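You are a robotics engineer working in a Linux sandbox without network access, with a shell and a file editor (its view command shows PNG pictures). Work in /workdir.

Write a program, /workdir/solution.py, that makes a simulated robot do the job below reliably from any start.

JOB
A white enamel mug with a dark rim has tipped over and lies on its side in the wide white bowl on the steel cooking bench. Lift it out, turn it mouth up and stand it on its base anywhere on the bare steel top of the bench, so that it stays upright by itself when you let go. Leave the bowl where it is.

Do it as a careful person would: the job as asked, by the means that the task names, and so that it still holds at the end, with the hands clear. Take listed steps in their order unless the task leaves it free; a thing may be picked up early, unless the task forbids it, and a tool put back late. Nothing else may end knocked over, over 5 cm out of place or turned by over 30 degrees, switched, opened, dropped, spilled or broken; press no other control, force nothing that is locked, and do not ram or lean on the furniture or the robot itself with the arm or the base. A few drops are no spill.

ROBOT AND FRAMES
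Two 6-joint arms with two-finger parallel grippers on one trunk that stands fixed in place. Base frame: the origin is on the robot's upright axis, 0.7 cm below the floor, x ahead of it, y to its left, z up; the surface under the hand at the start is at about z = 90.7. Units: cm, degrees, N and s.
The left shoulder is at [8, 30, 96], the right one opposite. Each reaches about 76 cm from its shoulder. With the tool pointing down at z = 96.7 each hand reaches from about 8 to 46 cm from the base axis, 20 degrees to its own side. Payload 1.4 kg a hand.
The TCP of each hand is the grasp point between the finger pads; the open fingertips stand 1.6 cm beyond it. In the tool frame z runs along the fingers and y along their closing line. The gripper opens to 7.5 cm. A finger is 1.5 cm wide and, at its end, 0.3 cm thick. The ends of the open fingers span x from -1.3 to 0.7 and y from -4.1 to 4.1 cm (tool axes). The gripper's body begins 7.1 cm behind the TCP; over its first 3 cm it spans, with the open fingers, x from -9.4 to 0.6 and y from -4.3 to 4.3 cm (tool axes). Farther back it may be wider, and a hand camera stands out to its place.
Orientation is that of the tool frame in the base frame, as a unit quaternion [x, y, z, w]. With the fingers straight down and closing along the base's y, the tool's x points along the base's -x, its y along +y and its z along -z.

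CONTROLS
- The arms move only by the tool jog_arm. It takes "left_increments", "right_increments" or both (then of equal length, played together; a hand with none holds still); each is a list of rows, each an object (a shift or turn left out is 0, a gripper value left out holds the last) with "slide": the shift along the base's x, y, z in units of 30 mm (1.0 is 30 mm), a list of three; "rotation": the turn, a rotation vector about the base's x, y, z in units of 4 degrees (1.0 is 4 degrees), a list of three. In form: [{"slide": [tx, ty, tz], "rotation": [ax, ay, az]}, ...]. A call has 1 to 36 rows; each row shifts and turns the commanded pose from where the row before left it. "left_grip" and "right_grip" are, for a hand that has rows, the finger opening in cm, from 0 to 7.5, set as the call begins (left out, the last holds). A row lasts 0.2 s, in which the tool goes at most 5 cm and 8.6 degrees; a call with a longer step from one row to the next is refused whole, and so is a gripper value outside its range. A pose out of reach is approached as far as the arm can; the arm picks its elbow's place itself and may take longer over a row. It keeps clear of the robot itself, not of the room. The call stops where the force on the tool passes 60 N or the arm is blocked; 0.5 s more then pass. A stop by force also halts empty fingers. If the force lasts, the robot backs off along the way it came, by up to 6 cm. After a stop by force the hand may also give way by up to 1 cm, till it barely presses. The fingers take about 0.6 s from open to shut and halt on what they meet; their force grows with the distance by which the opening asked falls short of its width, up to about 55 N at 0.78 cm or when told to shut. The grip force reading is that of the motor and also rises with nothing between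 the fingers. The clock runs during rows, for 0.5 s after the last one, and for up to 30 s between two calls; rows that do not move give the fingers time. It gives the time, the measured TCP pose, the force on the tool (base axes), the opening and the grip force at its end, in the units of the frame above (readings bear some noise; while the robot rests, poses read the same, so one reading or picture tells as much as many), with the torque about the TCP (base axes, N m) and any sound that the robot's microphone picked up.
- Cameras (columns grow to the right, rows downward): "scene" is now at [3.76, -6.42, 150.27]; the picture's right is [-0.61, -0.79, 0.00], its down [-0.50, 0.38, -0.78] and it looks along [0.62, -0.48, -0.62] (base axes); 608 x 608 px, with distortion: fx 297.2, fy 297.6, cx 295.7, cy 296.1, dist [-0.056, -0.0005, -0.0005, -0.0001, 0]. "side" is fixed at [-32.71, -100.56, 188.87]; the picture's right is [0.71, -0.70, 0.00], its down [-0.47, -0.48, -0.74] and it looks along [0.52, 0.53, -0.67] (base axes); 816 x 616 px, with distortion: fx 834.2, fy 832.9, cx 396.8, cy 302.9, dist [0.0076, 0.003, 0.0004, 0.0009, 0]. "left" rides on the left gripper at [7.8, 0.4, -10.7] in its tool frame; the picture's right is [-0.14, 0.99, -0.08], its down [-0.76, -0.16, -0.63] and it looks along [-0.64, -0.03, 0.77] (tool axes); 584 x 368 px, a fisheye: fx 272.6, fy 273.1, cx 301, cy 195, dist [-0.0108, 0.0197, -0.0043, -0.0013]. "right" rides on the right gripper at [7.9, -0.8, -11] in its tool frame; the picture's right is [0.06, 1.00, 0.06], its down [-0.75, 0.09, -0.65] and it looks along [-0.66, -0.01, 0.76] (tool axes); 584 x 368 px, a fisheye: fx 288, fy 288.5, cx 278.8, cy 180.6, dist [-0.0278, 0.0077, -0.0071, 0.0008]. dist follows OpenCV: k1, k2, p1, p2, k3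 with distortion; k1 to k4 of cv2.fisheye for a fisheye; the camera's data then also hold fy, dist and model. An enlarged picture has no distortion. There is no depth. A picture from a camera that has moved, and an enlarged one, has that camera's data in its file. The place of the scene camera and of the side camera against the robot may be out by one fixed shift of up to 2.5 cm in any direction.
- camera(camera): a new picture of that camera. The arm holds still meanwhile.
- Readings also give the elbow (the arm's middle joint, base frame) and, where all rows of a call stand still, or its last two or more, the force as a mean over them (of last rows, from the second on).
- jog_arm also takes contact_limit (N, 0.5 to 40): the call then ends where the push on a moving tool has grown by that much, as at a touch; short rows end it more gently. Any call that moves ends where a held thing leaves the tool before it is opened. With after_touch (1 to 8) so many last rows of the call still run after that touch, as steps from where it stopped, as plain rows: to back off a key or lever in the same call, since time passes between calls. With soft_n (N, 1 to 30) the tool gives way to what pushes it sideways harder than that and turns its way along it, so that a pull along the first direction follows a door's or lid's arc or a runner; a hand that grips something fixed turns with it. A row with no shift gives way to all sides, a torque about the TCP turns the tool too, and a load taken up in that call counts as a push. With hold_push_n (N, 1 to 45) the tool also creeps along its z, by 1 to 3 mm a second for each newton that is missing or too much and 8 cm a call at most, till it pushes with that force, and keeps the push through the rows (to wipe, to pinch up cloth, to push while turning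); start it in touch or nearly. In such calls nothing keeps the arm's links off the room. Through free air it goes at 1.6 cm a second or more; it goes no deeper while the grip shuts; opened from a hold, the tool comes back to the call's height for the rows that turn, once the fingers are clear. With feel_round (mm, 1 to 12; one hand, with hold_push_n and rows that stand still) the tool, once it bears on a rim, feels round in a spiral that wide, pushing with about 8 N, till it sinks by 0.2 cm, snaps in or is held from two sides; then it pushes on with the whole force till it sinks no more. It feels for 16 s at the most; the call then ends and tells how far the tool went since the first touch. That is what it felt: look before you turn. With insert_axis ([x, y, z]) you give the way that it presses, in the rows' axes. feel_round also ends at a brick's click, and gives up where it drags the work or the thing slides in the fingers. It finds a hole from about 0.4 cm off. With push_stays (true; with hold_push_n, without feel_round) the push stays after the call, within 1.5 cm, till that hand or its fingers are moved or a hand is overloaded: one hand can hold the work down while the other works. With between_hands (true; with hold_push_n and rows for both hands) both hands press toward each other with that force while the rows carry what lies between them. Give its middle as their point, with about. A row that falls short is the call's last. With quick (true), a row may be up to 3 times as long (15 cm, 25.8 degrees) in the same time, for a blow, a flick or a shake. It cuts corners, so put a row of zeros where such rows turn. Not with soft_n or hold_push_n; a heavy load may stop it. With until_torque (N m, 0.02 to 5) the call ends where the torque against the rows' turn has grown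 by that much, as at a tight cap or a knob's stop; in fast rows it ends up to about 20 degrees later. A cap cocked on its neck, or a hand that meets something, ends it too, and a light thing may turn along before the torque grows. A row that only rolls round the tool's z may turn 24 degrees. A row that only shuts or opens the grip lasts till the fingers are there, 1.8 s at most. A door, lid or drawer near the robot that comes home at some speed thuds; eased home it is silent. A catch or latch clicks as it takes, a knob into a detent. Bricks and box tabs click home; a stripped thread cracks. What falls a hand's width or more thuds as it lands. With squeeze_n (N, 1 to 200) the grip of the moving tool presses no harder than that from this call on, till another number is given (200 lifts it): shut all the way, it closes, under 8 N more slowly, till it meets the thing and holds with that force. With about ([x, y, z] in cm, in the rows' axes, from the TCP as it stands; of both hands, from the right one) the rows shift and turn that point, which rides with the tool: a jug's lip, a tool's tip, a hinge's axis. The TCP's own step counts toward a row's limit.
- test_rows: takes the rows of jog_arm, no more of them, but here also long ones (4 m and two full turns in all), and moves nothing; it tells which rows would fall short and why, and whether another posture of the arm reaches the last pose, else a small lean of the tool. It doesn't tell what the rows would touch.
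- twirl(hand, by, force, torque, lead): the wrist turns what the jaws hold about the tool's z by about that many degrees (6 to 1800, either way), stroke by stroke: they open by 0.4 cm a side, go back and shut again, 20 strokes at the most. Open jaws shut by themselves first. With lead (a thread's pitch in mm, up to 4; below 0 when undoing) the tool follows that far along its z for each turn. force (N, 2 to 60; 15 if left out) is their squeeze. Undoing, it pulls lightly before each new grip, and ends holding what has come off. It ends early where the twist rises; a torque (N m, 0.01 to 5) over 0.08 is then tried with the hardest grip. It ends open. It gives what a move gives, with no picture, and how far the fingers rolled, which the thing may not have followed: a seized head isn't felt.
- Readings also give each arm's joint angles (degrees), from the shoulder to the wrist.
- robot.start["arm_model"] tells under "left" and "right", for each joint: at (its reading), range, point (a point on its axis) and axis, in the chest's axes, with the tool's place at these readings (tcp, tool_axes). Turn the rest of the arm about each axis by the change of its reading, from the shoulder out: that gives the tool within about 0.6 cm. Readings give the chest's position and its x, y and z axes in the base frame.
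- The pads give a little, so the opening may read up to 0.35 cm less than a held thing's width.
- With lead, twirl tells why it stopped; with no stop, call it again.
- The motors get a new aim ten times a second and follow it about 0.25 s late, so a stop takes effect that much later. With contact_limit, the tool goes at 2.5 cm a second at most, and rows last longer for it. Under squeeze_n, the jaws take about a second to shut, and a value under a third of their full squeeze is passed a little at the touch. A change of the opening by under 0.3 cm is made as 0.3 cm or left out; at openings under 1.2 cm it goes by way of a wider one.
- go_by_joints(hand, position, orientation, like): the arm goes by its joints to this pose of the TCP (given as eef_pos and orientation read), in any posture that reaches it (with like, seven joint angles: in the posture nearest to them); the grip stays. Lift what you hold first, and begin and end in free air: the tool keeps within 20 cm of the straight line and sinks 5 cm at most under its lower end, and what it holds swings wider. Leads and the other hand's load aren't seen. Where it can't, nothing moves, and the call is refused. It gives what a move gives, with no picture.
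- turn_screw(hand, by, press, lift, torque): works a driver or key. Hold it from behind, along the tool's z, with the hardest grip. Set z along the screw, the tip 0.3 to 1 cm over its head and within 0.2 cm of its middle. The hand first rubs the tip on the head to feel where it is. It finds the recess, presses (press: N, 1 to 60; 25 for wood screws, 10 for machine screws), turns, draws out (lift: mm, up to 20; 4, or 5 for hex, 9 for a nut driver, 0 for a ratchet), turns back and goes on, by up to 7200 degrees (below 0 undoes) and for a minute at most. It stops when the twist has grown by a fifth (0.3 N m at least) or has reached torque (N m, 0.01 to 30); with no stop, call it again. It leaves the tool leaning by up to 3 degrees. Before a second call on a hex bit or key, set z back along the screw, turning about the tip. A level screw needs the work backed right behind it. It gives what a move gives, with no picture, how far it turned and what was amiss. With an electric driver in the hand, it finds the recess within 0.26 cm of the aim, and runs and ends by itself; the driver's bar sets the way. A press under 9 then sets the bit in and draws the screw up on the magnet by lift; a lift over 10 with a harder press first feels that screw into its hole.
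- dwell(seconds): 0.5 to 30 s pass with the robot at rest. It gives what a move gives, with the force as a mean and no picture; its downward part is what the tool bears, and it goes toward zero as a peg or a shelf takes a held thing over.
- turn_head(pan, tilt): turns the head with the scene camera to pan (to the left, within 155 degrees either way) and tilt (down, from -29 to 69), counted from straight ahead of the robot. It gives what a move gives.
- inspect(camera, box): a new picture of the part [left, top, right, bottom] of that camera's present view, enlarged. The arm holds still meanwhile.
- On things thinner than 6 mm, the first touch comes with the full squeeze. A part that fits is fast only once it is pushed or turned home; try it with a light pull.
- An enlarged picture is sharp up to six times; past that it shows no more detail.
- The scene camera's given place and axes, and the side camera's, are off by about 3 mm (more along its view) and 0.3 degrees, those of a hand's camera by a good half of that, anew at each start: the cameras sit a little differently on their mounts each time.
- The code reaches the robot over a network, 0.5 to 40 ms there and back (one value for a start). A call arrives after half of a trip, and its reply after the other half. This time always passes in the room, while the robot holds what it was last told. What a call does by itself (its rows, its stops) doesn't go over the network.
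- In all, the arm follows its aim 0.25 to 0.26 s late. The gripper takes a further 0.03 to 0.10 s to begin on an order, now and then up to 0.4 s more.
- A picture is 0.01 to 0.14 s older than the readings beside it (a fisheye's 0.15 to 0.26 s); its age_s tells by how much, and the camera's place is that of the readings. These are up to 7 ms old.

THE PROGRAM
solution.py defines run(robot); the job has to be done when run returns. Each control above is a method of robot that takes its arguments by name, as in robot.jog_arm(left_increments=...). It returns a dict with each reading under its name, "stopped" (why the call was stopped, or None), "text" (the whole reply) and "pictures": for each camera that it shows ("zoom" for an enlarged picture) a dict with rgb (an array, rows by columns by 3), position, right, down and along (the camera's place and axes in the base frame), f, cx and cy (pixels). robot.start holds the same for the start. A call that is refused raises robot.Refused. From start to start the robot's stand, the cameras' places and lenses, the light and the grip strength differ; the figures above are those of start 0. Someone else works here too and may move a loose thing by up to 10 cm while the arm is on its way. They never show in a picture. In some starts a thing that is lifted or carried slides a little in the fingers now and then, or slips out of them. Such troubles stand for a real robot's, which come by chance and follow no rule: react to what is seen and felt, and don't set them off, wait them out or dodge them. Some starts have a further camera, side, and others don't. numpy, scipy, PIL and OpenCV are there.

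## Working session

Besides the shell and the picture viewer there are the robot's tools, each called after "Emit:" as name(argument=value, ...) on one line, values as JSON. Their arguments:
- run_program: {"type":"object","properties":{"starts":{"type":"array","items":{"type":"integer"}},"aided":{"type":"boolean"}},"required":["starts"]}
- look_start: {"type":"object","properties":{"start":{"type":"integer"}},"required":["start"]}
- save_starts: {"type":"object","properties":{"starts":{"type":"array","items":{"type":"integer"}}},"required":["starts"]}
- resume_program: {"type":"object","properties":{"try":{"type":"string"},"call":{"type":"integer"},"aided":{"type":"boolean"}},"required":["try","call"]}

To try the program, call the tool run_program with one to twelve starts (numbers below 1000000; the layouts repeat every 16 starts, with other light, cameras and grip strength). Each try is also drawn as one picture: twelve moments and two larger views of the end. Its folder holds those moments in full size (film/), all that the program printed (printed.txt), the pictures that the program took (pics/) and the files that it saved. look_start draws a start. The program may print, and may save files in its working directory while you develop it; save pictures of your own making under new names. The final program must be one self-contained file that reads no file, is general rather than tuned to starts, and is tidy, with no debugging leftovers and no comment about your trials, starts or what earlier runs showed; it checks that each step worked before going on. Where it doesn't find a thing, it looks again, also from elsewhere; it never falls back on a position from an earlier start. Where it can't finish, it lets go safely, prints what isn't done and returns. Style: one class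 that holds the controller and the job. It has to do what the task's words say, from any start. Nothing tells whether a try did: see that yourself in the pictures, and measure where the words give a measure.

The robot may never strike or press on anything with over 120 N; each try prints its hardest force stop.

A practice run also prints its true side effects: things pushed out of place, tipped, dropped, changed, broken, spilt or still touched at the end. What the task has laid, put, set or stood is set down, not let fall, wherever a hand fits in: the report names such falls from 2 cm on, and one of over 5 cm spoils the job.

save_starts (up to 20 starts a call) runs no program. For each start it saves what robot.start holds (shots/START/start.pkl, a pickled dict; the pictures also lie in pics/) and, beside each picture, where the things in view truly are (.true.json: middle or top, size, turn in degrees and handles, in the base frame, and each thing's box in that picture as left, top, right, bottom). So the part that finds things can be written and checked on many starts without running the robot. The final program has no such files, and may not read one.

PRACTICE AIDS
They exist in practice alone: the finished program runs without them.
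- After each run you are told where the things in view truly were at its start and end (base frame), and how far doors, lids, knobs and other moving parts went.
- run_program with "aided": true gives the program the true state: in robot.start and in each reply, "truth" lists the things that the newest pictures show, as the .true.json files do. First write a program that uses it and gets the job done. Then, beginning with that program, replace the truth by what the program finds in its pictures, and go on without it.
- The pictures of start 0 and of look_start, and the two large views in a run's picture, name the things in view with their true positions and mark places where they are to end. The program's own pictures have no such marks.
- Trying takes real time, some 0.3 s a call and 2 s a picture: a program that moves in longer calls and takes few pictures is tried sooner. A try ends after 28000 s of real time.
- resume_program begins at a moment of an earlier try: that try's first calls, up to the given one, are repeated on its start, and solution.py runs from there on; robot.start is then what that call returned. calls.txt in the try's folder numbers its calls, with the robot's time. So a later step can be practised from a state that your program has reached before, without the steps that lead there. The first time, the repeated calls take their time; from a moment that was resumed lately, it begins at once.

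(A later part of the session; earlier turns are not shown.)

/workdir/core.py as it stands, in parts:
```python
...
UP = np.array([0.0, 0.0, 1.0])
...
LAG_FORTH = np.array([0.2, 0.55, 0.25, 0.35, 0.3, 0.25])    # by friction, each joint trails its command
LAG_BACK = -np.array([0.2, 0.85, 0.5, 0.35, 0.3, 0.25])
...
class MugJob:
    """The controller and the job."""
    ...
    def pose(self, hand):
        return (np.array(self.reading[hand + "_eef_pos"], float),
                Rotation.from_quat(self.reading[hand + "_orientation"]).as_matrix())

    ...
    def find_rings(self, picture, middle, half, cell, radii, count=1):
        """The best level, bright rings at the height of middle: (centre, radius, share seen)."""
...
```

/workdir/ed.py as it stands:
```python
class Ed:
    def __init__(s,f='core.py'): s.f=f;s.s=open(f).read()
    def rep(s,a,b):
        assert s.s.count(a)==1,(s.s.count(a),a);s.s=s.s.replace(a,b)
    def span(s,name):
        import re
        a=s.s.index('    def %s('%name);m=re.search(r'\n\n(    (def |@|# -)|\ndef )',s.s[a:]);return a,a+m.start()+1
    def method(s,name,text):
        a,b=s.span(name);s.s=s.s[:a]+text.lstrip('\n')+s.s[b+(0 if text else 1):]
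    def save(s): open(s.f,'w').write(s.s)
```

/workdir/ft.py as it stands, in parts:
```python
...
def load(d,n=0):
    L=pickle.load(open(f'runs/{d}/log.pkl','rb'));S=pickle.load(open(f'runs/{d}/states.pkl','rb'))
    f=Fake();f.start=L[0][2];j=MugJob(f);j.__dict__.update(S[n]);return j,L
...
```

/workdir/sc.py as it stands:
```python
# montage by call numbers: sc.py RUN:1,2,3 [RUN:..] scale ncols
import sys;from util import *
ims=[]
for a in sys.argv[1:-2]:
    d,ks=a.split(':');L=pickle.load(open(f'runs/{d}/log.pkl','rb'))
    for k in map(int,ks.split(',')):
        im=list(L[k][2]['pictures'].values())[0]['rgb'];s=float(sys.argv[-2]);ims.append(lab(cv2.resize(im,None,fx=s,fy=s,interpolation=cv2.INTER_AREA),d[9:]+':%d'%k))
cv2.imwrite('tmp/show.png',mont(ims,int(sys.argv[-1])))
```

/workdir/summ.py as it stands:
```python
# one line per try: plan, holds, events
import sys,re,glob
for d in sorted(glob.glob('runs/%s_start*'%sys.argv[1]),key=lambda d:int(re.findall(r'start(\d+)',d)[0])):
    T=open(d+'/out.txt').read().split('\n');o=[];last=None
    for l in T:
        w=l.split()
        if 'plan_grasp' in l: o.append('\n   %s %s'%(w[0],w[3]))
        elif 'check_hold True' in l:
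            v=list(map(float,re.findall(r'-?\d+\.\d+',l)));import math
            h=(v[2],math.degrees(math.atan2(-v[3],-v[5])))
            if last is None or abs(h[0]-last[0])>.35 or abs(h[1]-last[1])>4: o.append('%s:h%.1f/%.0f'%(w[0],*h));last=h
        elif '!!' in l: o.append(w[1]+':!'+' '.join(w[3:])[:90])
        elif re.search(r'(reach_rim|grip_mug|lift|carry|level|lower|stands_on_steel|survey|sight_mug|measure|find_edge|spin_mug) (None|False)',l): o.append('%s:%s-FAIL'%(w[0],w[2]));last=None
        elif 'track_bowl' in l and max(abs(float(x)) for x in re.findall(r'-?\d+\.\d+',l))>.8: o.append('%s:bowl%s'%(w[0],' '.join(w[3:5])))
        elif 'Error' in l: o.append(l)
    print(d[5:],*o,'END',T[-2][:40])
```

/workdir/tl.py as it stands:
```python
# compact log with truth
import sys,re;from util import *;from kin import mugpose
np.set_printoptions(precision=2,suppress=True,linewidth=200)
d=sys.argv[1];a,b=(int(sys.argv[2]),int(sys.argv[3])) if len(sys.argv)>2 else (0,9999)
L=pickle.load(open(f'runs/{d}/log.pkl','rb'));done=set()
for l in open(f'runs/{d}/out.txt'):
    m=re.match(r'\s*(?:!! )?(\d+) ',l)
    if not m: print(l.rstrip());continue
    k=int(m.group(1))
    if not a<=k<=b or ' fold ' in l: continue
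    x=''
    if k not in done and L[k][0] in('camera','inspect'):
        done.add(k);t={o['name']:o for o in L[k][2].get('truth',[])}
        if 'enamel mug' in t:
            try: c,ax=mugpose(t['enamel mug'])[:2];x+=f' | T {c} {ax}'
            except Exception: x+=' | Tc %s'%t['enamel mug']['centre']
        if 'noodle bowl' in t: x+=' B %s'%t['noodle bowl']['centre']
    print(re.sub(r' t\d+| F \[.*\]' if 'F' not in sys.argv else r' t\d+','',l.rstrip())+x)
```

Emit:
run_program(starts=[19,40,41,42,43,44,45,46,47,48,49,51], aided=true)

```text
start 19: the program ran to its end; ended at 106 s after 98 calls; force stops 0; side effects: none; picture: runs/015_start19/film.png
truly, at the start (base frame, cm): enamel mug middle [71.1, 9.2, 96.7], turned 84.0 degrees; cooking bench top top [88.6, -1.7, 90.7], turned -96.0 degrees; noodle bowl middle [70.7, 7.7, 94.9], turned -5.0 degrees; right hot plate heat dial middle [78.7, 25.9, 95.0], turned to 210.0 degrees (shut 210.0, open 0.0)
truly, at the end (base frame, cm): enamel mug middle [67.6, 28.2, 94.7], turned -146.0 degrees; cooking bench top top [88.6, -1.7, 90.7], turned -96.0 degrees
truly, parts that move: right hot plate heat dial turns from 210 (shut) to 0 (open) degrees: 210 at the start, 210 to 210 on the way, 210 at the end; cooking bench drawer slides from 0 (shut) to 495 (open) mm: 0 at the start, 0 to 0 on the way, 0 at the end; left hot plate heat dial turns from 210 (shut) to 0 (open) degrees: 210 at the start, 210 to 210 on the way, 210 at the end
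The mug stands upright on the bare steel.

start 40: the program ran to its end; ended at 97 s after 88 calls; force stops 0; side effects: none; picture: runs/015_start40/film.png
truly, at the start (base frame, cm): enamel mug middle [62.0, 14.7, 96.4], turned 84.0 degrees; cooking bench top top [80.4, 6.4, 90.6], turned -87.0 degrees; right hot plate heat dial middle [66.5, 32.2, 94.9], turned to 210.0 degrees (shut 210.0, open 0.0); noodle bowl middle [61.5, 13.2, 94.9], turned -13.0 degrees; left hot plate heat dial middle [65.3, 55.1, 94.9], turned to 210.0 degrees (shut 210.0, open 0.0); cooking bench drawer middle [64.8, 5.5, 76.7], slid to 0.0 (shut 0.0, open 49.5); hot plate middle [80.0, 44.4, 94.9], turned -87.0 degrees
truly, at the end (base frame, cm): enamel mug middle [55.5, 34.0, 94.4], turned -165.0 degrees; cooking bench top top [80.4, 6.4, 90.6], turned -87.0 degrees; noodle bowl middle [61.5, 13.2, 94.9], turned -13.0 degrees; right hot plate heat dial middle [66.5, 32.2, 94.9], turned to 210.0 degrees (shut 210.0, open 0.0)
truly, parts that move: right hot plate heat dial turns from 210 (shut) to 0 (open) degrees: 210 at the start, 210 to 210 on the way, 210 at the end; left hot plate heat dial turns from 210 (shut) to 0 (open) degrees: 210 at the start, 210 to 210 on the way, 210 at the end; cooking bench drawer slides from 0 (shut) to 495 (open) mm: 0 at the start, 0 to 0 on the way, 0 at the end
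The mug stands upright on the bare steel.

start 41: the program ran to its end; ended at 99 s after 90 calls; force stops 0; side effects: none; picture: runs/015_start41/film.png
truly, at the start (base frame, cm): enamel mug middle [50.5, -40.6, 96.9], turned 39.0 degrees; cooking bench top top [56.5, -59.4, 90.4], turned -137.0 degrees; dish cloth middle [42.7, -74.0, 90.5], its own corners [[43.7, -51.9, 90.5], [21.4, -72.3, 90.6], [41.6, -95.1, 90.5], [63.8, -74.6, 90.5]], 100% lying open; noodle bowl middle [49.3, -41.9, 94.6], turned -45.0 degrees; cooking bench drawer middle [45.8, -48.0, 76.4], slid to 0.0 (shut 0.0, open 49.5); kettle switch middle [21.9, -96.6, 94.2], turned to 0.0 degrees (shut 0.0, open 14.0)
truly, at the end (base frame, cm): enamel mug middle [30.9, -53.2, 94.6], turned -29.0 degrees; cooking bench top top [56.5, -59.4, 90.4], turned -137.0 degrees; noodle bowl middle [49.6, -41.8, 94.6], turned -45.0 degrees
truly, parts that move: cooking bench drawer slides from 0 (shut) to 495 (open) mm: 0 at the start, 0 to 0 on the way, 0 at the end; kettle switch turns from 0 (shut) to 14 (open) degrees: 0 at the start, 0 to 0 on the way, 0 at the end; right hot plate heat dial turns from 210 (shut) to 0 (open) degrees: 210 at the start, 210 to 210 on the way, 210 at the end; left hot plate heat dial turns from 210 (shut) to 0 (open) degrees: 210 at the start, 210 to 210 on the way, 210 at the end; kettle lid turns from 0 (shut) to 82 (open) degrees: -0 at the start, -0 to -0 on the way, -0 at the end
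The mug stands upright on the bare steel.

start 42: the program ran to its end; ended at 98 s after 86 calls; force stops 0; side effects: none; picture: runs/015_start42/film.png
truly, at the start (base frame, cm): enamel mug middle [28.6, 61.2, 94.6], turned 132.0 degrees; cooking bench top top [45.8, 68.5, 89.1], turned -39.0 degrees; right hot plate heat dial middle [17.3, 75.6, 93.4], turned to 210.0 degrees (shut 210.0, open 0.0); noodle bowl middle [29.3, 59.9, 93.3], turned 41.0 degrees; left hot plate heat dial middle [-0.5, 90.1, 93.4], turned to 210.0 degrees (shut 210.0, open 0.0); hot plate middle [17.3, 93.8, 93.3], turned -39.0 degrees; cooking bench drawer middle [35.9, 56.4, 75.1], slid to 0.0 (shut 0.0, open 49.5); saucepan middle [0.6, 102.8, 102.5], turned 171.0 degrees; saucepan lid middle [8.8, 101.5, 109.1], turned 171.0 degrees
truly, at the end (base frame, cm): enamel mug middle [10.0, 71.9, 92.9], turned 40.0 degrees; cooking bench top top [45.8, 68.5, 89.1], turned -39.0 degrees
truly, parts that move: right hot plate heat dial turns from 210 (shut) to 0 (open) degrees: 210 at the start, 210 to 210 on the way, 210 at the end; left hot plate heat dial turns from 210 (shut) to 0 (open) degrees: 210 at the start, 210 to 210 on the way, 210 at the end; cooking bench drawer slides from 0 (shut) to 495 (open) mm: 0 at the start, 0 to 0 on the way, 0 at the end
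The mug stands upright on the bare steel.

start 43: the program ran to its end; ended at 96 s after 86 calls; force stops 0; side effects: none; picture: runs/015_start43/film.png
truly, at the start (base frame, cm): enamel mug middle [61.8, 18.6, 95.8], turned 91.0 degrees; cooking bench top top [80.6, 8.7, 89.1], turned -90.0 degrees; noodle bowl middle [61.5, 17.0, 93.4], turned 3.0 degrees; right hot plate heat dial middle [68.1, 35.2, 93.4], turned to 210.0 degrees (shut 210.0, open 0.0); cooking bench drawer middle [65.0, 8.7, 75.2], slid to 0.0 (shut 0.0, open 49.5); left hot plate heat dial middle [68.2, 58.2, 93.4], turned to 210.0 degrees (shut 210.0, open 0.0)
truly, at the end (base frame, cm): enamel mug middle [57.4, 39.8, 93.4], turned -150.0 degrees; cooking bench top top [80.6, 8.7, 89.1], turned -90.0 degrees; noodle bowl middle [61.7, 16.8, 93.4], turned 8.0 degrees
truly, parts that move: right hot plate heat dial turns from 210 (shut) to 0 (open) degrees: 210 at the start, 210 to 210 on the way, 210 at the end; cooking bench drawer slides from 0 (shut) to 495 (open) mm: 0 at the start, 0 to 0 on the way, 0 at the end; left hot plate heat dial turns from 210 (shut) to 0 (open) degrees: 210 at the start, 210 to 210 on the way, 210 at the end
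The mug stands upright on the bare steel.

start 44: the program ran to its end; ended at 97 s after 87 calls; force stops 0; side effects: none; picture: runs/015_start44/film.png
truly, at the start (base frame, cm): enamel mug middle [59.5, 12.2, 97.4], turned 91.0 degrees; cooking bench top top [79.1, 4.5, 91.0], turned -87.0 degrees; right hot plate heat dial middle [65.4, 30.4, 95.3], turned to 210.0 degrees (shut 210.0, open 0.0); noodle bowl middle [59.6, 10.6, 95.2], turned 5.0 degrees; left hot plate heat dial middle [64.3, 53.4, 95.3], turned to 210.0 degrees (shut 210.0, open 0.0); cooking bench drawer middle [63.5, 3.8, 77.0], slid to 0.0 (shut 0.0, open 49.5); hot plate middle [79.0, 42.5, 95.2], turned -87.0 degrees; dish cloth middle [81.2, -15.5, 91.1], its own corners [[65.0, -0.4, 91.1], [66.1, -30.6, 91.2], [96.5, -30.1, 91.1], [95.3, 0.2, 91.1]], 100% lying open
truly, at the end (base frame, cm): enamel mug middle [54.1, 36.0, 95.2], turned -168.0 degrees; cooking bench top top [79.1, 4.5, 91.0], turned -87.0 degrees; noodle bowl middle [59.5, 10.8, 95.2], turned 7.0 degrees
truly, parts that move: right hot plate heat dial turns from 210 (shut) to 0 (open) degrees: 210 at the start, 210 to 210 on the way, 210 at the end; left hot plate heat dial turns from 210 (shut) to 0 (open) degrees: 210 at the start, 210 to 210 on the way, 210 at the end; cooking bench drawer slides from 0 (shut) to 495 (open) mm: 0 at the start, 0 to 0 on the way, 0 at the end
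The mug stands upright on the bare steel.

start 45: the program ran to its end; ended at 93 s after 82 calls; force stops 0; side effects: none; picture: runs/015_start45/film.png
truly, at the start (base frame, cm): enamel mug middle [52.3, -38.3, 95.6], turned 35.0 degrees; cooking bench top top [57.3, -58.4, 89.3], turned -136.0 degrees; dish cloth middle [43.7, -73.2, 89.4], its own corners [[44.3, -51.1, 89.4], [22.4, -71.8, 89.5], [42.9, -94.3, 89.4], [64.8, -73.4, 89.4]], 100% lying open; noodle bowl middle [50.9, -38.9, 93.5], turned -57.0 degrees; cooking bench drawer middle [46.4, -47.1, 75.3], slid to 0.0 (shut 0.0, open 49.5); moringa sprig middle [42.6, 70.8, 92.6], turned -45.0 degrees; moringa sprig middle [28.3, 71.5, 93.0], turned -45.0 degrees; moringa sprig middle [32.9, 73.9, 93.6], turned -45.0 degrees; moringa sprig middle [40.8, 74.3, 93.0], turned -45.0 degrees
truly, at the end (base frame, cm): enamel mug middle [34.1, -52.4, 93.4], turned -42.0 degrees; cooking bench top top [57.3, -58.4, 89.3], turned -136.0 degrees; noodle bowl middle [50.8, -38.8, 93.5], turned -57.0 degrees
truly, parts that move: cooking bench drawer slides from 0 (shut) to 495 (open) mm: 0 at the start, 0 to 0 on the way, 0 at the end; right hot plate heat dial turns from 210 (shut) to 0 (open) degrees: 210 at the start, 210 to 210 on the way, 210 at the end; left hot plate heat dial turns from 210 (shut) to 0 (open) degrees: 210 at the start, 210 to 210 on the way, 210 at the end; kettle switch turns from 0 (shut) to 14 (open) degrees: 0 at the start, 0 to 0 on the way, 0 at the end
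The mug stands upright on the bare steel.

start 46: the program ran to its end; ended at 101 s after 90 calls; force stops 0; side effects: none; picture: runs/015_start46/film.png
truly, at the start (base frame, cm): enamel mug middle [26.7, 59.3, 96.6], turned 136.0 degrees; cooking bench top top [45.9, 67.3, 90.1], turned -40.0 degrees; right hot plate heat dial middle [17.6, 74.8, 94.5], turned to 210.0 degrees (shut 210.0, open 0.0); noodle bowl middle [27.7, 58.1, 94.4], turned 56.0 degrees; left hot plate heat dial middle [0.0, 89.6, 94.5], turned to 210.0 degrees (shut 210.0, open 0.0); hot plate middle [17.9, 93.0, 94.4], turned -40.0 degrees; cooking bench drawer middle [35.8, 55.3, 76.2], slid to 0.0 (shut 0.0, open 49.5); saucepan middle [1.2, 102.3, 103.5], turned 170.0 degrees; saucepan lid middle [9.4, 100.8, 110.2], turned 170.0 degrees
truly, at the end (base frame, cm): enamel mug middle [4.7, 73.2, 94.4], turned 71.0 degrees; cooking bench top top [45.9, 67.3, 90.1], turned -40.0 degrees; noodle bowl middle [27.6, 58.0, 94.4], turned 57.0 degrees
truly, parts that move: right hot plate heat dial turns from 210 (shut) to 0 (open) degrees: 210 at the start, 210 to 210 on the way, 210 at the end; left hot plate heat dial turns from 210 (shut) to 0 (open) degrees: 210 at the start, 210 to 210 on the way, 210 at the end; cooking bench drawer slides from 0 (shut) to 495 (open) mm: 0 at the start, 0 to 0 on the way, 0 at the end
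The mug stands upright on the bare steel.

start 47: the program ran to its end; ended at 99 s after 93 calls; force stops 0; side effects: none; picture: runs/015_start47/film.png
truly, at the start (base frame, cm): enamel mug middle [61.8, 18.6, 97.2], turned 89.0 degrees; cooking bench top top [79.6, 9.1, 90.9], turned -89.0 degrees; noodle bowl middle [61.7, 16.8, 95.1], turned 1.0 degrees; right hot plate heat dial middle [66.8, 35.5, 95.2], turned to 210.0 degrees (shut 210.0, open 0.0); cooking bench drawer middle [64.0, 8.9, 76.9], slid to 0.0 (shut 0.0, open 49.5); left hot plate heat dial middle [66.5, 58.5, 95.2], turned to 210.0 degrees (shut 210.0, open 0.0)
truly, at the end (base frame, cm): enamel mug middle [56.9, 36.7, 95.0], turned -130.0 degrees; cooking bench top top [79.6, 9.1, 90.9], turned -89.0 degrees; noodle bowl middle [61.8, 16.8, 95.1], turned 2.0 degrees
truly, parts that move: right hot plate heat dial turns from 210 (shut) to 0 (open) degrees: 210 at the start, 210 to 210 on the way, 210 at the end; cooking bench drawer slides from 0 (shut) to 495 (open) mm: 0 at the start, 0 to 0 on the way, 0 at the end; left hot plate heat dial turns from 210 (shut) to 0 (open) degrees: 210 at the start, 210 to 210 on the way, 210 at the end
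The mug stands upright on the bare steel.

start 48: the program ran to its end; ended at 99 s after 90 calls; force stops 0; side effects: none; picture: runs/015_start48/film.png
truly, at the start (base frame, cm): enamel mug middle [52.0, -42.1, 96.4], turned 41.0 degrees; cooking bench top top [56.6, -61.6, 90.7], turned -139.0 degrees; dish cloth middle [42.3, -75.8, 90.8], its own corners [[44.0, -53.7, 90.8], [21.1, -73.4, 90.9], [40.6, -96.8, 90.8], [63.4, -77.0, 90.8]], 100% lying open; noodle bowl middle [50.7, -42.9, 95.0], turned -48.0 degrees; cooking bench drawer middle [46.3, -49.9, 76.8], slid to 0.0 (shut 0.0, open 49.5); arm of the folding stand middle [37.1, 72.2, 82.1], turned to 108.6 degrees (shut 0.0, open 130.0); grey folding stand middle [32.2, 71.3, 77.7], turned -80.0 degrees
truly, at the end (base frame, cm): enamel mug middle [32.7, -54.6, 94.6], turned -28.0 degrees; cooking bench top top [56.6, -61.6, 90.7], turned -139.0 degrees; noodle bowl middle [50.7, -42.9, 95.0], turned -48.0 degrees
truly, parts that move: cooking bench drawer slides from 0 (shut) to 495 (open) mm: 0 at the start, 0 to 0 on the way, 0 at the end; arm of the folding stand turns from 0 (shut) to 130 (open) degrees: 108.6 at the start, 108.6 to 108.6 on the way, 108.6 at the end; right hot plate heat dial turns from 210 (shut) to 0 (open) degrees: 210 at the start, 210 to 210 on the way, 210 at the end; left hot plate heat dial turns from 210 (shut) to 0 (open) degrees: 210 at the start, 210 to 210 on the way, 210 at the end; kettle switch turns from 0 (shut) to 14 (open) degrees: 0 at the start, 0 to 0 on the way, 0 at the end
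The mug stands upright on the bare steel.

start 49: the program ran to its end; ended at 99 s after 91 calls; force stops 0; side effects: none; picture: runs/015_start49/film.png
truly, at the start (base frame, cm): enamel mug middle [64.9, 18.5, 95.7], turned 116.0 degrees; cooking bench top top [83.4, 10.2, 90.0], turned -89.0 degrees; noodle bowl middle [65.2, 17.1, 94.3], turned 20.0 degrees; right hot plate heat dial middle [70.5, 36.5, 94.4], turned to 210.0 degrees (shut 210.0, open 0.0); cooking bench drawer middle [67.8, 10.0, 76.1], slid to 0.0 (shut 0.0, open 49.5); left hot plate heat dial middle [70.2, 59.5, 94.4], turned to 210.0 degrees (shut 210.0, open 0.0)
truly, at the end (base frame, cm): enamel mug middle [60.2, 38.2, 93.9], turned -146.0 degrees; cooking bench top top [83.4, 10.2, 90.0], turned -89.0 degrees; noodle bowl middle [64.7, 16.5, 94.3], turned 20.0 degrees
truly, parts that move: right hot plate heat dial turns from 210 (shut) to 0 (open) degrees: 210 at the start, 210 to 210 on the way, 210 at the end; cooking bench drawer slides from 0 (shut) to 495 (open) mm: 0 at the start, 0 to 0 on the way, 0 at the end; left hot plate heat dial turns from 210 (shut) to 0 (open) degrees: 210 at the start, 210 to 210 on the way, 210 at the end
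The mug stands upright on the bare steel.

start 51: the program ran to its end; ended at 108 s after 102 calls; force stops 0; side effects: none; picture: runs/015_start51/film.png
truly, at the start (base frame, cm): enamel mug middle [71.1, 9.1, 96.8], turned 87.0 degrees; cooking bench top top [88.6, -1.7, 90.7], turned -96.0 degrees; noodle bowl middle [70.6, 7.7, 94.9], turned -6.0 degrees; right hot plate heat dial middle [78.7, 25.9, 95.0], turned to 210.0 degrees (shut 210.0, open 0.0)
truly, at the end (base frame, cm): enamel mug middle [66.7, 27.6, 94.7], turned -162.0 degrees; cooking bench top top [88.6, -1.7, 90.7], turned -96.0 degrees
truly, parts that move: right hot plate heat dial turns from 210 (shut) to 0 (open) degrees: 210 at the start, 210 to 210 on the way, 210 at the end; cooking bench drawer slides from 0 (shut) to 495 (open) mm: 0 at the start, 0 to 0 on the way, 0 at the end; left hot plate heat dial turns from 210 (shut) to 0 (open) degrees: 210 at the start, 210 to 210 on the way, 210 at the end
The mug stands upright on the bare steel.
```

```bash
cd /workdir && cat > s.sh <<'E'
python3 summ.py $1 | sed 's/ END.*//; s/\[.A held[^]]*\]//; s/[0-9]*:sight_mug-FAIL/s/g; s/None \[.[a-z]* hand out of reach[^(]*(//g; s/; the commanded pose is now the//' | cut -c1-220 | awk '/^0/{printf "\n%s",$0;next}{printf "%s",$0}END{print ""}'
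E
sh s.sh 015
```

```text
015_start19    22 (left,(0,1,50,12,2.00)) 40:h-1.0/52
015_start40    22 (left,(-15,1,37,24,2.00)) 32:h-1.8/41 34:h-1.5/50
015_start41    22 (right,(0,-1,30,6,2.00)) 34:h-1.6/34
015_start42    22 (left,(15,-1,37,24,2.00)) 32:h-1.5/47
015_start43    22 (left,(0,1,37,12,2.00)) 32:h-1.6/38 34:h-0.9/40
015_start44    22 (left,(0,1,37,6,2.00)) 34:h-1.8/40
015_start45    22 (right,(15,-1,30,18,2.00)) 32:h-1.3/36
015_start46    22 (left,(0,-1,20,6,2.00)) 34:h-2.0/27 50:h-2.4/22
015_start47    22 (left,(0,1,37,12,2.00)) 32:h-1.6/41 34:h0.2/37 48:h0.7/33
015_start48    22 (right,(0,-1,30,24,2.00)) 36:h-1.3/32 46:h-0.3/21
015_start49    22 (left,(-15,1,44,24,2.00)) 34:h-1.3/56
015_start51    22 (left,(0,1,50,18,2.00)) 36:h-1.6/51
```

```bash
cd /workdir && python3 tl.py 015_start19 23 42 F | grep -v "track (" | sed 's/track None//; s/gap.*F//' | cut -c1-130; python3 tl.py 015_start19 60 100 | grep -o "B .*" | tail -1;  python3 tl.py 015_start51 60 110 | grep -o "B .*" | tail -1
```

```text
23 move True at [63.07 11.56 108.35] err [-0.42 -0.06 0.01] q [-15  27  75  18  26  83]  [-1.0, -0.4, 0.7]
25 move True at [66.79 7.36 101.07] err [-0.34 -0.24 0.21] q [-13  45  61  17  45  85]  [-8.8, 1.8, -1.3]
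26 follow ([67.54 7.83 96.15],[-0.89 0.13 0.44])
27 move True at [67.04 8.05 101.53] err [-0.24 -0.11 0.37] q [-12  47  56  22  47  87]  [-9.9, 1.3, -1.9]
28 follow ([67.46 8.10 96.40],[-0.89 0.12 0.44])
29 move True at [68.73 6.90 100.38] err [-0.19 -0.10 0.53] q [-13  54  46  26  46  86]  [-4.6, 0.8, 0.1]
30  | T [67.21  7.82 97.92] [-0.93  0.05  0.36] B [70.7, 7.7, 94.9]
30 follow ([67.01 8.14 97.03],[-0.89 0.13 0.44])
31 move True at [68.44 7.31 100.87] err [0.11 -0.06 -1.03] q [-12  52  48  25  47  86]  [9.2, -0.9, 1.4]
32  | T [67.21  7.82 97.92] [-0.93  0.05  0.36] B [70.7, 7.7, 94.9]
32 follow ([67.15 8.10 97.23],[-0.89 0.13 0.44])
33 move True at [69.88 6.12 100.33] err [-0.12 -0.12 0.55] q [-13  59  36  29  46  85]  [-14.7, 3.2, -3.1]
34  | T [67.21  7.33 97.8 ] [-0.94 -0.07  0.33] B [70.7, 7.7, 94.9]
34 follow ([66.77 8.27 97.02],[-0.92 0.04 0.38])
35 move True at [69.62 6.72 99.48] err [0.01 -0.30 -1.59] q [-12  58  40  28  46  86]  [4.1, -1.9, -0.7]
36  | T [67.21  7.33 97.8 ] [-0.94 -0.07  0.33] B [70.7, 7.7, 94.9]
36 follow ([66.82 8.32 97.12],[-0.91 0.05 0.41])
37 move True at [69.77 6.93 100.91] err [-0.04 -0.23 -1.37] q [-12  57  40  27  47  86]  [16.0, -2.8, 1.3]
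38  | T [67.21  7.33 97.8 ] [-0.94 -0.07  0.33] B [70.7, 7.7, 94.9]
38 follow ([66.79 8.38 97.27],[-0.92 0.05 0.39])
38 reach_rim True
39 move True at [69.73 7.03 101.05] err [-0.08 -0.13 -1.23] q [-12  56  42  26  47  86]  [8.4, -1.6, 0.8]
40  | T [67.67  7.27 98.46] [-0.91 -0.01  0.41] B [70.9, 7.4, 94.9]
40 follow ([67.45 8.57 97.93],[-0.86 0.10 0.50])
40 check_hold True held ([0.70 -3.97 -1.02],[-0.78 -0.12 -0.62]) bias [-0.64 2.16 -1.37]
40 grip_mug True
41 move True at [69.22 7.10 109.76] err [-0.17 0.16 -2.35] q [-15  51  35  31  36  78]  [-4.8, 1.9, -5.2]
42  | T [ 67.49   7.43 107.17] [-0.91 -0.18  0.37] B [70.9, 7.6, 94.9]
42 follow ([66.97 8.16 106.35],[-0.90 -0.10 0.43])
42 check_hold True held ([0.81 -4.05 -0.85],[-0.80 -0.15 -0.58]) bias [-0.64 2.16 -1.37]
B [70.9, 7.6, 94.9]
B [70.6, 7.7, 94.9]
```

```bash
cd /workdir && python3 - <<'E'
from ed import Ed
e=Ed()
e.rep('''                target = pose[0] - standoff * way_in
''','''                ahead = (pose[0] - self.pose(self.hand)[0]) @ way_in
                target = pose[0] - np.clip(ahead, standoff - 0.6, standoff) * way_in
''')
e.rep('''        moving = np.where(aim > now, np.maximum(lag, LAG_FORTH), np.minimum(lag, LAG_BACK))
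''','''        load = [1, max(now[1] / 35, 0.8), 1, 1, 1, 1]
        moving = np.where(aim > now, np.maximum(lag, LAG_FORTH), np.minimum(lag, LAG_BACK * load))
''')
e.save()
E
cat core.py dev.py > solution.py
```

```text
(no output)
```

Emit:
run_program(starts=[50,52,53,54,55,56,57,58,59,60,67,71], aided=true)

```text
start 50: the program ran to its end; ended at 98 s after 88 calls; force stops 0; side effects: none; picture: runs/016_start50/film.png
truly, at the start (base frame, cm): enamel mug middle [61.6, 8.8, 95.9], turned 105.0 degrees; cooking bench top top [80.5, -1.3, 90.4], turned -92.0 degrees; right hot plate heat dial middle [68.7, 25.6, 94.8], turned to 210.0 degrees (shut 210.0, open 0.0); noodle bowl middle [61.7, 7.4, 94.7], turned 15.0 degrees; left hot plate heat dial middle [69.4, 48.5, 94.8], turned to 210.0 degrees (shut 210.0, open 0.0); cooking bench drawer middle [64.8, -0.8, 76.5], slid to 0.0 (shut 0.0, open 49.5); dish cloth middle [81.1, -21.4, 90.5], its own corners [[66.1, -5.1, 90.5], [64.9, -35.3, 90.6], [95.2, -37.1, 90.5], [96.3, -6.8, 90.5]], 100% lying open; hot plate middle [83.1, 36.6, 94.7], turned -92.0 degrees
truly, at the end (base frame, cm): enamel mug middle [58.8, 29.2, 94.1], turned -167.0 degrees; cooking bench top top [80.5, -1.3, 90.4], turned -92.0 degrees; noodle bowl middle [61.6, 7.4, 94.7], turned 15.0 degrees
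truly, parts that move: right hot plate heat dial turns from 210 (shut) to 0 (open) degrees: 210 at the start, 210 to 210 on the way, 210 at the end; left hot plate heat dial turns from 210 (shut) to 0 (open) degrees: 210 at the start, 210 to 210 on the way, 210 at the end; cooking bench drawer slides from 0 (shut) to 495 (open) mm: 0 at the start, 0 to 0 on the way, 0 at the end
The mug stands upright on the bare steel.

start 52: the program ran to its end; ended at 98 s after 87 calls; force stops 0; side effects: none; picture: runs/016_start52/film.png
truly, at the start (base frame, cm): enamel mug middle [62.9, 18.1, 95.0], turned 104.0 degrees; cooking bench top top [81.4, 11.9, 89.1], turned -83.0 degrees; noodle bowl middle [62.9, 16.6, 93.4], turned 6.0 degrees; right hot plate heat dial middle [65.8, 36.7, 93.5], turned to 210.0 degrees (shut 210.0, open 0.0); cooking bench drawer middle [65.9, 10.0, 75.2], slid to 0.0 (shut 0.0, open 49.5); left hot plate heat dial middle [63.1, 59.5, 93.5], turned to 210.0 degrees (shut 210.0, open 0.0); hot plate middle [78.5, 49.8, 93.4], turned -83.0 degrees
truly, at the end (base frame, cm): enamel mug middle [54.9, 37.3, 93.1], turned -158.0 degrees; cooking bench top top [81.4, 11.9, 89.1], turned -83.0 degrees; noodle bowl middle [62.7, 16.4, 93.4], turned 7.0 degrees
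truly, parts that move: right hot plate heat dial turns from 210 (shut) to 0 (open) degrees: 210 at the start, 210 to 210 on the way, 210 at the end; cooking bench drawer slides from 0 (shut) to 495 (open) mm: 0 at the start, 0 to 0 on the way, 0 at the end; left hot plate heat dial turns from 210 (shut) to 0 (open) degrees: 210 at the start, 210 to 210 on the way, 210 at the end
The mug stands upright on the bare steel.

start 53: the program ran to its end; ended at 95 s after 84 calls; force stops 0; side effects: none; picture: runs/016_start53/film.png
truly, at the start (base frame, cm): enamel mug middle [36.0, 56.6, 97.0], turned 153.0 degrees; cooking bench top top [53.6, 64.4, 90.8], turned -40.0 degrees; right hot plate heat dial middle [25.3, 71.9, 95.2], turned to 210.0 degrees (shut 210.0, open 0.0); noodle bowl middle [37.3, 55.7, 95.1], turned 66.0 degrees; left hot plate heat dial middle [7.7, 86.8, 95.2], turned to 210.0 degrees (shut 210.0, open 0.0); cooking bench drawer middle [43.5, 52.5, 76.9], slid to 0.0 (shut 0.0, open 49.5); hot plate middle [25.6, 90.1, 95.1], turned -40.0 degrees; saucepan middle [9.0, 99.5, 104.2], turned 170.0 degrees
truly, at the end (base frame, cm): enamel mug middle [50.1, 37.0, 94.9], turned -133.0 degrees; cooking bench top top [53.6, 64.4, 90.8], turned -40.0 degrees; noodle bowl middle [37.4, 55.8, 95.1], turned 67.0 degrees
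truly, parts that move: right hot plate heat dial turns from 210 (shut) to 0 (open) degrees: 210 at the start, 210 to 210 on the way, 210 at the end; left hot plate heat dial turns from 210 (shut) to 0 (open) degrees: 210 at the start, 210 to 210 on the way, 210 at the end; cooking bench drawer slides from 0 (shut) to 495 (open) mm: 0 at the start, 0 to 0 on the way, 0 at the end
The mug stands upright on the bare steel.

start 54: the program ran to its end; ended at 100 s after 87 calls; force stops 0; side effects: none; picture: runs/016_start54/film.png
truly, at the start (base frame, cm): enamel mug middle [62.6, 10.0, 96.8], turned 90.0 degrees; cooking bench top top [79.8, 0.4, 90.7], turned -96.0 degrees; right hot plate heat dial middle [69.9, 28.0, 95.0], turned to 210.0 degrees (shut 210.0, open 0.0); noodle bowl middle [62.2, 8.5, 94.9], turned 0.0 degrees; left hot plate heat dial middle [72.2, 50.9, 95.0], turned to 210.0 degrees (shut 210.0, open 0.0); cooking bench drawer middle [64.2, 1.9, 76.7], slid to 0.0 (shut 0.0, open 49.5)
truly, at the end (base frame, cm): enamel mug middle [59.1, 29.6, 94.7], turned -166.0 degrees; cooking bench top top [79.8, 0.4, 90.7], turned -96.0 degrees; noodle bowl middle [61.8, 8.5, 94.9], turned 1.0 degrees
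truly, parts that move: right hot plate heat dial turns from 210 (shut) to 0 (open) degrees: 210 at the start, 210 to 210 on the way, 210 at the end; left hot plate heat dial turns from 210 (shut) to 0 (open) degrees: 210 at the start, 210 to 210 on the way, 210 at the end; cooking bench drawer slides from 0 (shut) to 495 (open) mm: 0 at the start, 0 to 0 on the way, 0 at the end
The mug stands upright on the bare steel.

start 55: the program ran to its end; ended at 102 s after 89 calls; force stops 0; side effects: none; picture: runs/016_start55/film.png
truly, at the start (base frame, cm): enamel mug middle [71.6, 11.6, 96.3], turned 79.0 degrees; cooking bench top top [89.0, 2.7, 90.8], turned -91.0 degrees; noodle bowl middle [71.0, 10.2, 95.1], turned -5.0 degrees; right hot plate heat dial middle [76.7, 29.3, 95.2], turned to 210.0 degrees (shut 210.0, open 0.0); left hot plate heat dial middle [76.9, 52.3, 95.2], turned to 210.0 degrees (shut 210.0, open 0.0); cooking bench drawer middle [73.4, 2.8, 76.9], slid to 0.0 (shut 0.0, open 49.5)
truly, at the end (base frame, cm): enamel mug middle [66.3, 31.2, 94.6], turned -147.0 degrees; cooking bench top top [89.0, 2.7, 90.8], turned -91.0 degrees
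truly, parts that move: right hot plate heat dial turns from 210 (shut) to 0 (open) degrees: 210 at the start, 210 to 210 on the way, 210 at the end; left hot plate heat dial turns from 210 (shut) to 0 (open) degrees: 210 at the start, 210 to 210 on the way, 210 at the end; cooking bench drawer slides from 0 (shut) to 495 (open) mm: 0 at the start, 0 to 0 on the way, 0 at the end
The mug stands upright on the bare steel.

start 56: the program ran to its end; ended at 145 s after 128 calls; force stops 0; side effects: none; picture: runs/016_start56/film.png
truly, at the start (base frame, cm): enamel mug middle [62.3, 14.7, 96.2], turned 93.0 degrees; cooking bench top top [80.4, 6.4, 90.6], turned -87.0 degrees; right hot plate heat dial middle [66.5, 32.2, 94.9], turned to 210.0 degrees (shut 210.0, open 0.0); noodle bowl middle [62.1, 13.3, 94.9], turned 3.0 degrees; left hot plate heat dial middle [65.3, 55.1, 94.9], turned to 210.0 degrees (shut 210.0, open 0.0); cooking bench drawer middle [64.8, 5.5, 76.7], slid to 0.0 (shut 0.0, open 49.5); hot plate middle [80.0, 44.4, 94.9], turned -87.0 degrees
truly, at the end (base frame, cm): enamel mug middle [57.6, 36.2, 94.4], turned 111.0 degrees; cooking bench top top [80.4, 6.4, 90.6], turned -87.0 degrees; noodle bowl middle [62.1, 13.1, 94.9], turned 2.0 degrees; right hot plate heat dial middle [66.5, 32.2, 94.9], turned to 210.0 degrees (shut 210.0, open 0.0)
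truly, parts that move: right hot plate heat dial turns from 210 (shut) to 0 (open) degrees: 210 at the start, 210 to 210 on the way, 210 at the end; left hot plate heat dial turns from 210 (shut) to 0 (open) degrees: 210 at the start, 210 to 210 on the way, 210 at the end; cooking bench drawer slides from 0 (shut) to 495 (open) mm: 0 at the start, 0 to 0 on the way, 0 at the end
The mug stands upright on the bare steel.

start 57: the program ran to its end; ended at 99 s after 89 calls; force stops 0; side effects: none; picture: runs/016_start57/film.png
truly, at the start (base frame, cm): enamel mug middle [50.5, -40.8, 96.8], turned 43.0 degrees; cooking bench top top [56.5, -59.4, 90.4], turned -137.0 degrees; dish cloth middle [42.7, -74.0, 90.5], its own corners [[43.7, -51.9, 90.5], [21.4, -72.3, 90.6], [41.6, -95.1, 90.5], [63.8, -74.6, 90.5]], 100% lying open; noodle bowl middle [49.3, -41.7, 94.6], turned -45.0 degrees; cooking bench drawer middle [45.8, -48.0, 76.4], slid to 0.0 (shut 0.0, open 49.5); kettle switch middle [21.9, -96.6, 94.2], turned to 0.0 degrees (shut 0.0, open 14.0); arm of the folding stand middle [32.4, 73.7, 81.9], turned to 100.5 degrees (shut 0.0, open 130.0)
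truly, at the end (base frame, cm): enamel mug middle [31.1, -53.6, 94.6], turned -46.0 degrees; cooking bench top top [56.5, -59.4, 90.4], turned -137.0 degrees; noodle bowl middle [49.6, -41.7, 94.6], turned -46.0 degrees
truly, parts that move: cooking bench drawer slides from 0 (shut) to 495 (open) mm: 0 at the start, 0 to 0 on the way, 0 at the end; kettle switch turns from 0 (shut) to 14 (open) degrees: 0 at the start, 0 to 0 on the way, 0 at the end; arm of the folding stand turns from 0 (shut) to 130 (open) degrees: 100.5 at the start, 100.5 to 100.5 on the way, 100.5 at the end; right hot plate heat dial turns from 210 (shut) to 0 (open) degrees: 210 at the start, 210 to 210 on the way, 210 at the end; left hot plate heat dial turns from 210 (shut) to 0 (open) degrees: 210 at the start, 210 to 210 on the way, 210 at the end; kettle lid turns from 0 (shut) to 82 (open) degrees: -0 at the start, -0 to -0 on the way, -0 at the end
The mug stands upright on the bare steel.

start 58: the program ran to its end; ended at 103 s after 93 calls; force stops 0; side effects: none; picture: runs/016_start58/film.png
truly, at the start (base frame, cm): enamel mug middle [27.3, 60.8, 94.9], turned 146.0 degrees; cooking bench top top [45.8, 68.5, 89.1], turned -39.0 degrees; right hot plate heat dial middle [17.3, 75.6, 93.4], turned to 210.0 degrees (shut 210.0, open 0.0); noodle bowl middle [28.3, 59.7, 93.3], turned 51.0 degrees; left hot plate heat dial middle [-0.5, 90.1, 93.4], turned to 210.0 degrees (shut 210.0, open 0.0); hot plate middle [17.3, 93.8, 93.3], turned -39.0 degrees; cooking bench drawer middle [35.9, 56.4, 75.1], slid to 0.0 (shut 0.0, open 49.5); saucepan middle [0.6, 102.8, 102.5], turned 171.0 degrees; saucepan lid middle [8.8, 101.5, 109.1], turned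 171.0 degrees
truly, at the end (base frame, cm): enamel mug middle [43.6, 40.9, 92.9], turned -159.0 degrees; cooking bench top top [45.8, 68.5, 89.1], turned -39.0 degrees
truly, parts that move: right hot plate heat dial turns from 210 (shut) to 0 (open) degrees: 210 at the start, 210 to 210 on the way, 210 at the end; left hot plate heat dial turns from 210 (shut) to 0 (open) degrees: 210 at the start, 210 to 210 on the way, 210 at the end; cooking bench drawer slides from 0 (shut) to 495 (open) mm: 0 at the start, 0 to 0 on the way, 0 at the end; kettle switch turns from 0 (shut) to 14 (open) degrees: 0 at the start, 0 to 0 on the way, 0 at the end
The mug stands upright on the bare steel.

start 59: the program ran to its end; ended at 99 s after 86 calls; force stops 0; side effects: none; picture: runs/016_start59/film.png
truly, at the start (base frame, cm): enamel mug middle [62.4, 18.2, 95.7], turned 87.0 degrees; cooking bench top top [80.6, 8.7, 89.1], turned -90.0 degrees; noodle bowl middle [62.3, 16.6, 93.4], turned 1.0 degrees; right hot plate heat dial middle [68.1, 35.2, 93.4], turned to 210.0 degrees (shut 210.0, open 0.0); cooking bench drawer middle [65.0, 8.7, 75.2], slid to 0.0 (shut 0.0, open 49.5); left hot plate heat dial middle [68.2, 58.2, 93.4], turned to 210.0 degrees (shut 210.0, open 0.0)
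truly, at the end (base frame, cm): enamel mug middle [57.3, 41.4, 93.4], turned -150.0 degrees; cooking bench top top [80.6, 8.7, 89.1], turned -90.0 degrees; noodle bowl middle [62.4, 16.5, 93.4], turned 2.0 degrees
truly, parts that move: right hot plate heat dial turns from 210 (shut) to 0 (open) degrees: 210 at the start, 210 to 210 on the way, 210 at the end; cooking bench drawer slides from 0 (shut) to 495 (open) mm: 0 at the start, 0 to 0 on the way, 0 at the end; left hot plate heat dial turns from 210 (shut) to 0 (open) degrees: 210 at the start, 210 to 210 on the way, 210 at the end
The mug stands upright on the bare steel.

start 60: the program ran to its end; ended at 101 s after 92 calls; force stops 0; side effects: none; picture: runs/016_start60/film.png
truly, at the start (base frame, cm): enamel mug middle [60.7, 13.3, 97.4], turned 87.0 degrees; cooking bench top top [79.1, 4.5, 91.0], turned -87.0 degrees; right hot plate heat dial middle [65.4, 30.4, 95.3], turned to 210.0 degrees (shut 210.0, open 0.0); noodle bowl middle [60.5, 11.7, 95.2], turned 4.0 degrees; left hot plate heat dial middle [64.3, 53.4, 95.3], turned to 210.0 degrees (shut 210.0, open 0.0); cooking bench drawer middle [63.5, 3.8, 77.0], slid to 0.0 (shut 0.0, open 49.5); hot plate middle [79.0, 42.5, 95.2], turned -87.0 degrees; dish cloth middle [81.2, -15.5, 91.1], its own corners [[65.0, -0.4, 91.1], [66.1, -30.6, 91.2], [96.5, -30.1, 91.1], [95.3, 0.2, 91.1]], 100% lying open
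truly, at the end (base frame, cm): enamel mug middle [53.9, 34.4, 95.2], turned -161.0 degrees; cooking bench top top [79.1, 4.5, 91.0], turned -87.0 degrees; noodle bowl middle [60.3, 11.7, 95.2], turned 5.0 degrees
truly, parts that move: right hot plate heat dial turns from 210 (shut) to 0 (open) degrees: 210 at the start, 210 to 210 on the way, 210 at the end; left hot plate heat dial turns from 210 (shut) to 0 (open) degrees: 210 at the start, 210 to 210 on the way, 210 at the end; cooking bench drawer slides from 0 (shut) to 495 (open) mm: 0 at the start, 0 to 0 on the way, 0 at the end
The mug stands upright on the bare steel.

start 67: the program ran to its end; ended at 115 s after 102 calls; force stops 0; side effects: none; picture: runs/016_start67/film.png
truly, at the start (base frame, cm): enamel mug middle [71.7, 9.0, 96.8], turned 78.0 degrees; cooking bench top top [88.6, -1.7, 90.7], turned -96.0 degrees; noodle bowl middle [71.1, 7.7, 94.9], turned -6.0 degrees; right hot plate heat dial middle [78.7, 25.9, 95.0], turned to 210.0 degrees (shut 210.0, open 0.0)
truly, at the end (base frame, cm): enamel mug middle [66.7, 28.5, 94.7], turned -133.0 degrees; cooking bench top top [88.6, -1.7, 90.7], turned -96.0 degrees
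truly, parts that move: right hot plate heat dial turns from 210 (shut) to 0 (open) degrees: 210 at the start, 210 to 210 on the way, 210 at the end; cooking bench drawer slides from 0 (shut) to 495 (open) mm: 0 at the start, 0 to 0 on the way, 0 at the end; left hot plate heat dial turns from 210 (shut) to 0 (open) degrees: 210 at the start, 210 to 210 on the way, 210 at the end
The mug stands upright on the bare steel.

start 71: the program ran to its end; ended at 97 s after 85 calls; force stops 0; side effects: none; picture: runs/016_start71/film.png
truly, at the start (base frame, cm): enamel mug middle [34.9, 59.3, 96.4], turned 133.0 degrees; cooking bench top top [54.0, 64.9, 90.8], turned -46.0 degrees; noodle bowl middle [35.6, 58.1, 95.1], turned 45.0 degrees; right hot plate heat dial middle [26.4, 75.0, 95.2], turned to 210.0 degrees (shut 210.0, open 0.0); cooking bench drawer middle [42.8, 53.9, 76.9], slid to 0.0 (shut 0.0, open 49.5); left hot plate heat dial middle [10.3, 91.4, 95.2], turned to 210.0 degrees (shut 210.0, open 0.0); hot plate middle [28.5, 93.1, 95.1], turned -46.0 degrees
truly, at the end (base frame, cm): enamel mug middle [47.1, 38.6, 94.6], turned -151.0 degrees; cooking bench top top [54.0, 64.9, 90.8], turned -46.0 degrees
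truly, parts that move: right hot plate heat dial turns from 210 (shut) to 0 (open) degrees: 210 at the start, 210 to 210 on the way, 210 at the end; cooking bench drawer slides from 0 (shut) to 495 (open) mm: 0 at the start, 0 to 0 on the way, 0 at the end; left hot plate heat dial turns from 210 (shut) to 0 (open) degrees: 210 at the start, 210 to 210 on the way, 210 at the end
The mug stands upright on the bare steel.
```

```bash
cd /workdir && sh s.sh 016
```

```text
016_start50    22 (left,(-15,1,37,24,2.00)) 32:h-1.7/44
016_start52    22 (left,(-15,1,37,18,2.00)) 32:h-1.8/48 34:h-1.8/43
016_start53    22 (left,(-15,1,37,12,2.00)) 34:h-1.8/49
016_start54    22 (left,(-15,1,37,36,2.00)) 32:h-1.4/45
016_start55    22 (left,(-15,1,44,12,1.20)) 32:h-0.9/47
016_start56    22 (left,(-15,1,37,24,2.00)) 34:h-1.8/41 35:!stopped in row 16 (left hand): the held thing left the tool 35:lift-FAIL 37:!row 10: the arm c    55 (left,(-155,-1,37,24,1.20)) 67:h-1.2/43 110:!row 10: joint 4 a
016_start57    22 (right,(0,-1,30,6,2.00)) 34:h-1.8/37 36:h0.6/23
016_start58    22 (left,(-15,1,30,30,2.00)) 32:h-1.8/39 39:bowl[-6.25 -7.00 48:h-2.0/35 93:bowl[6.00 6.75
016_start59    22 (left,(0,1,37,6,2.00)) 32:h-1.8/38 40:h-1.4/38
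016_start60    22 (left,(0,1,37,12,2.00)) 34:h-1.9/49
016_start67    22 (left,(-15,1,50,24,2.00)) 40:h-1.6/54 42:h-1.6/45 51:h-1.6/50
016_start71    22 (left,(0,1,20,30,2.00)) 32:h-1.6/27
```

```bash
cd /workdir && cat > v7.py <<'E'
import glob,pickle,re,numpy as np
from multiprocessing import Pool
from core import *
np.set_printoptions(precision=1,suppress=True)
class Fake: pass
def one(d):
    L=pickle.load(open(d+'/log.pkl','rb'));S=pickle.load(open(d+'/states.pkl','rb'));out=[]
    r=Fake();r.start=L[0][2];j=MugJob(r);j.__dict__.update(S[0]);foot,size=j.bowl;top=foot+UP*size*.885
    T=open(d+'/out.txt').read().split('\n')
    for i,l in enumerate(T):
        if 'track_bowl' in l:
            k=int(l.split()[0]);p=L[k][2]['pictures']['zoom'];g=j.find_rings(p,top,26,.25,[size],3)
            good=max([s for c,_,s in g if np.linalg.norm(c-top)<5.5],default=0);bad=max([s for c,_,s in g if np.linalg.norm(c-top)>=5.5],default=0)
            out.append((d[5:],k,'survey' in T[i+1]+T[i+2],good,bad))
    return out
R=sum(Pool(8).map(one,sorted(glob.glob('runs/01[03456]*'))),[])
for sv in(True,False):
    X=[x for x in R if x[2]==sv];print(len(X),'good',np.percentile([100*x[3] for x in X],[0,5,25,50,100]),'bad',np.percentile([100*x[4] for x in X],[50,90,97,100]))
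print([x for x in R if x[0]=='016_start58'])
E
OMP_NUM_THREADS=1 python3 v7.py; grep '!!' runs/016_start56/out.txt runs/014_start24/out.txt | cut -c1-330; python3 sc.py 016_start58:39 016_start56:55 0.7 2
```

```text
142 good [80.9 82.6 85.7 86.8 91.9] bad [32.6 39.3 42.1 44. ]
75 good [31.1 37.3 57.4 62.  81.7] bad [29.8 35.7 39.6 40.4]
[('016_start58', 22, True, np.float64(0.8882810949136404), np.float64(0.31520191045782014)), ('016_start58', 39, False, np.float64(0.3109837514832998), np.float64(0.3428489417943964)), ('016_start58', 93, True, np.float64(0.8579071933743316), np.float64(0.2584914859726888))]
runs/016_start56/out.txt:   !! 35 jog_arm stopped in row 16 (left hand): the held thing left the tool; the commanded pose is now the measured one ['stopped in row 16 (left hand): the held thing left the tool; the commanded pose is now the measured one']
runs/016_start56/out.txt:   !! 37 jog_arm None ["left hand out of reach, approached as far as the arm can: row 10 (row 10: the arm can't take that pose from this posture; short by 0.6 cm and 0.0 degrees)"]
runs/016_start56/out.txt:   !! 110 jog_arm None ['left hand out of reach, approached as far as the arm can: row 10 (row 10: joint 4 at its end (1 is at the shoulder); short by 0.6 cm and 0.0 degrees)']
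runs/014_start24/out.txt:   !! 35 jog_arm stopped in row 13 (left hand): the held thing left the tool; the commanded pose is now the measured one ['stopped in row 13 (left hand): the held thing left the tool; the commanded pose is now the measured one']
runs/014_start24/out.txt:   !! 37 jog_arm None ["left hand out of reach, approached as far as the arm can: row 11 (row 11: the arm can't take that pose from this posture; short by 0.9 cm and 0.0 degrees)"]
runs/014_start24/out.txt:   !! 0 INJECT carry 11 25
runs/014_start24/out.txt:   !! 78 jog_arm None ['left hand out of reach, approached as far as the arm can: row 12 (row 12: joint 4 at its end (1 is at the shoulder); short by 1.0 cm and 0.0 degrees)']
```

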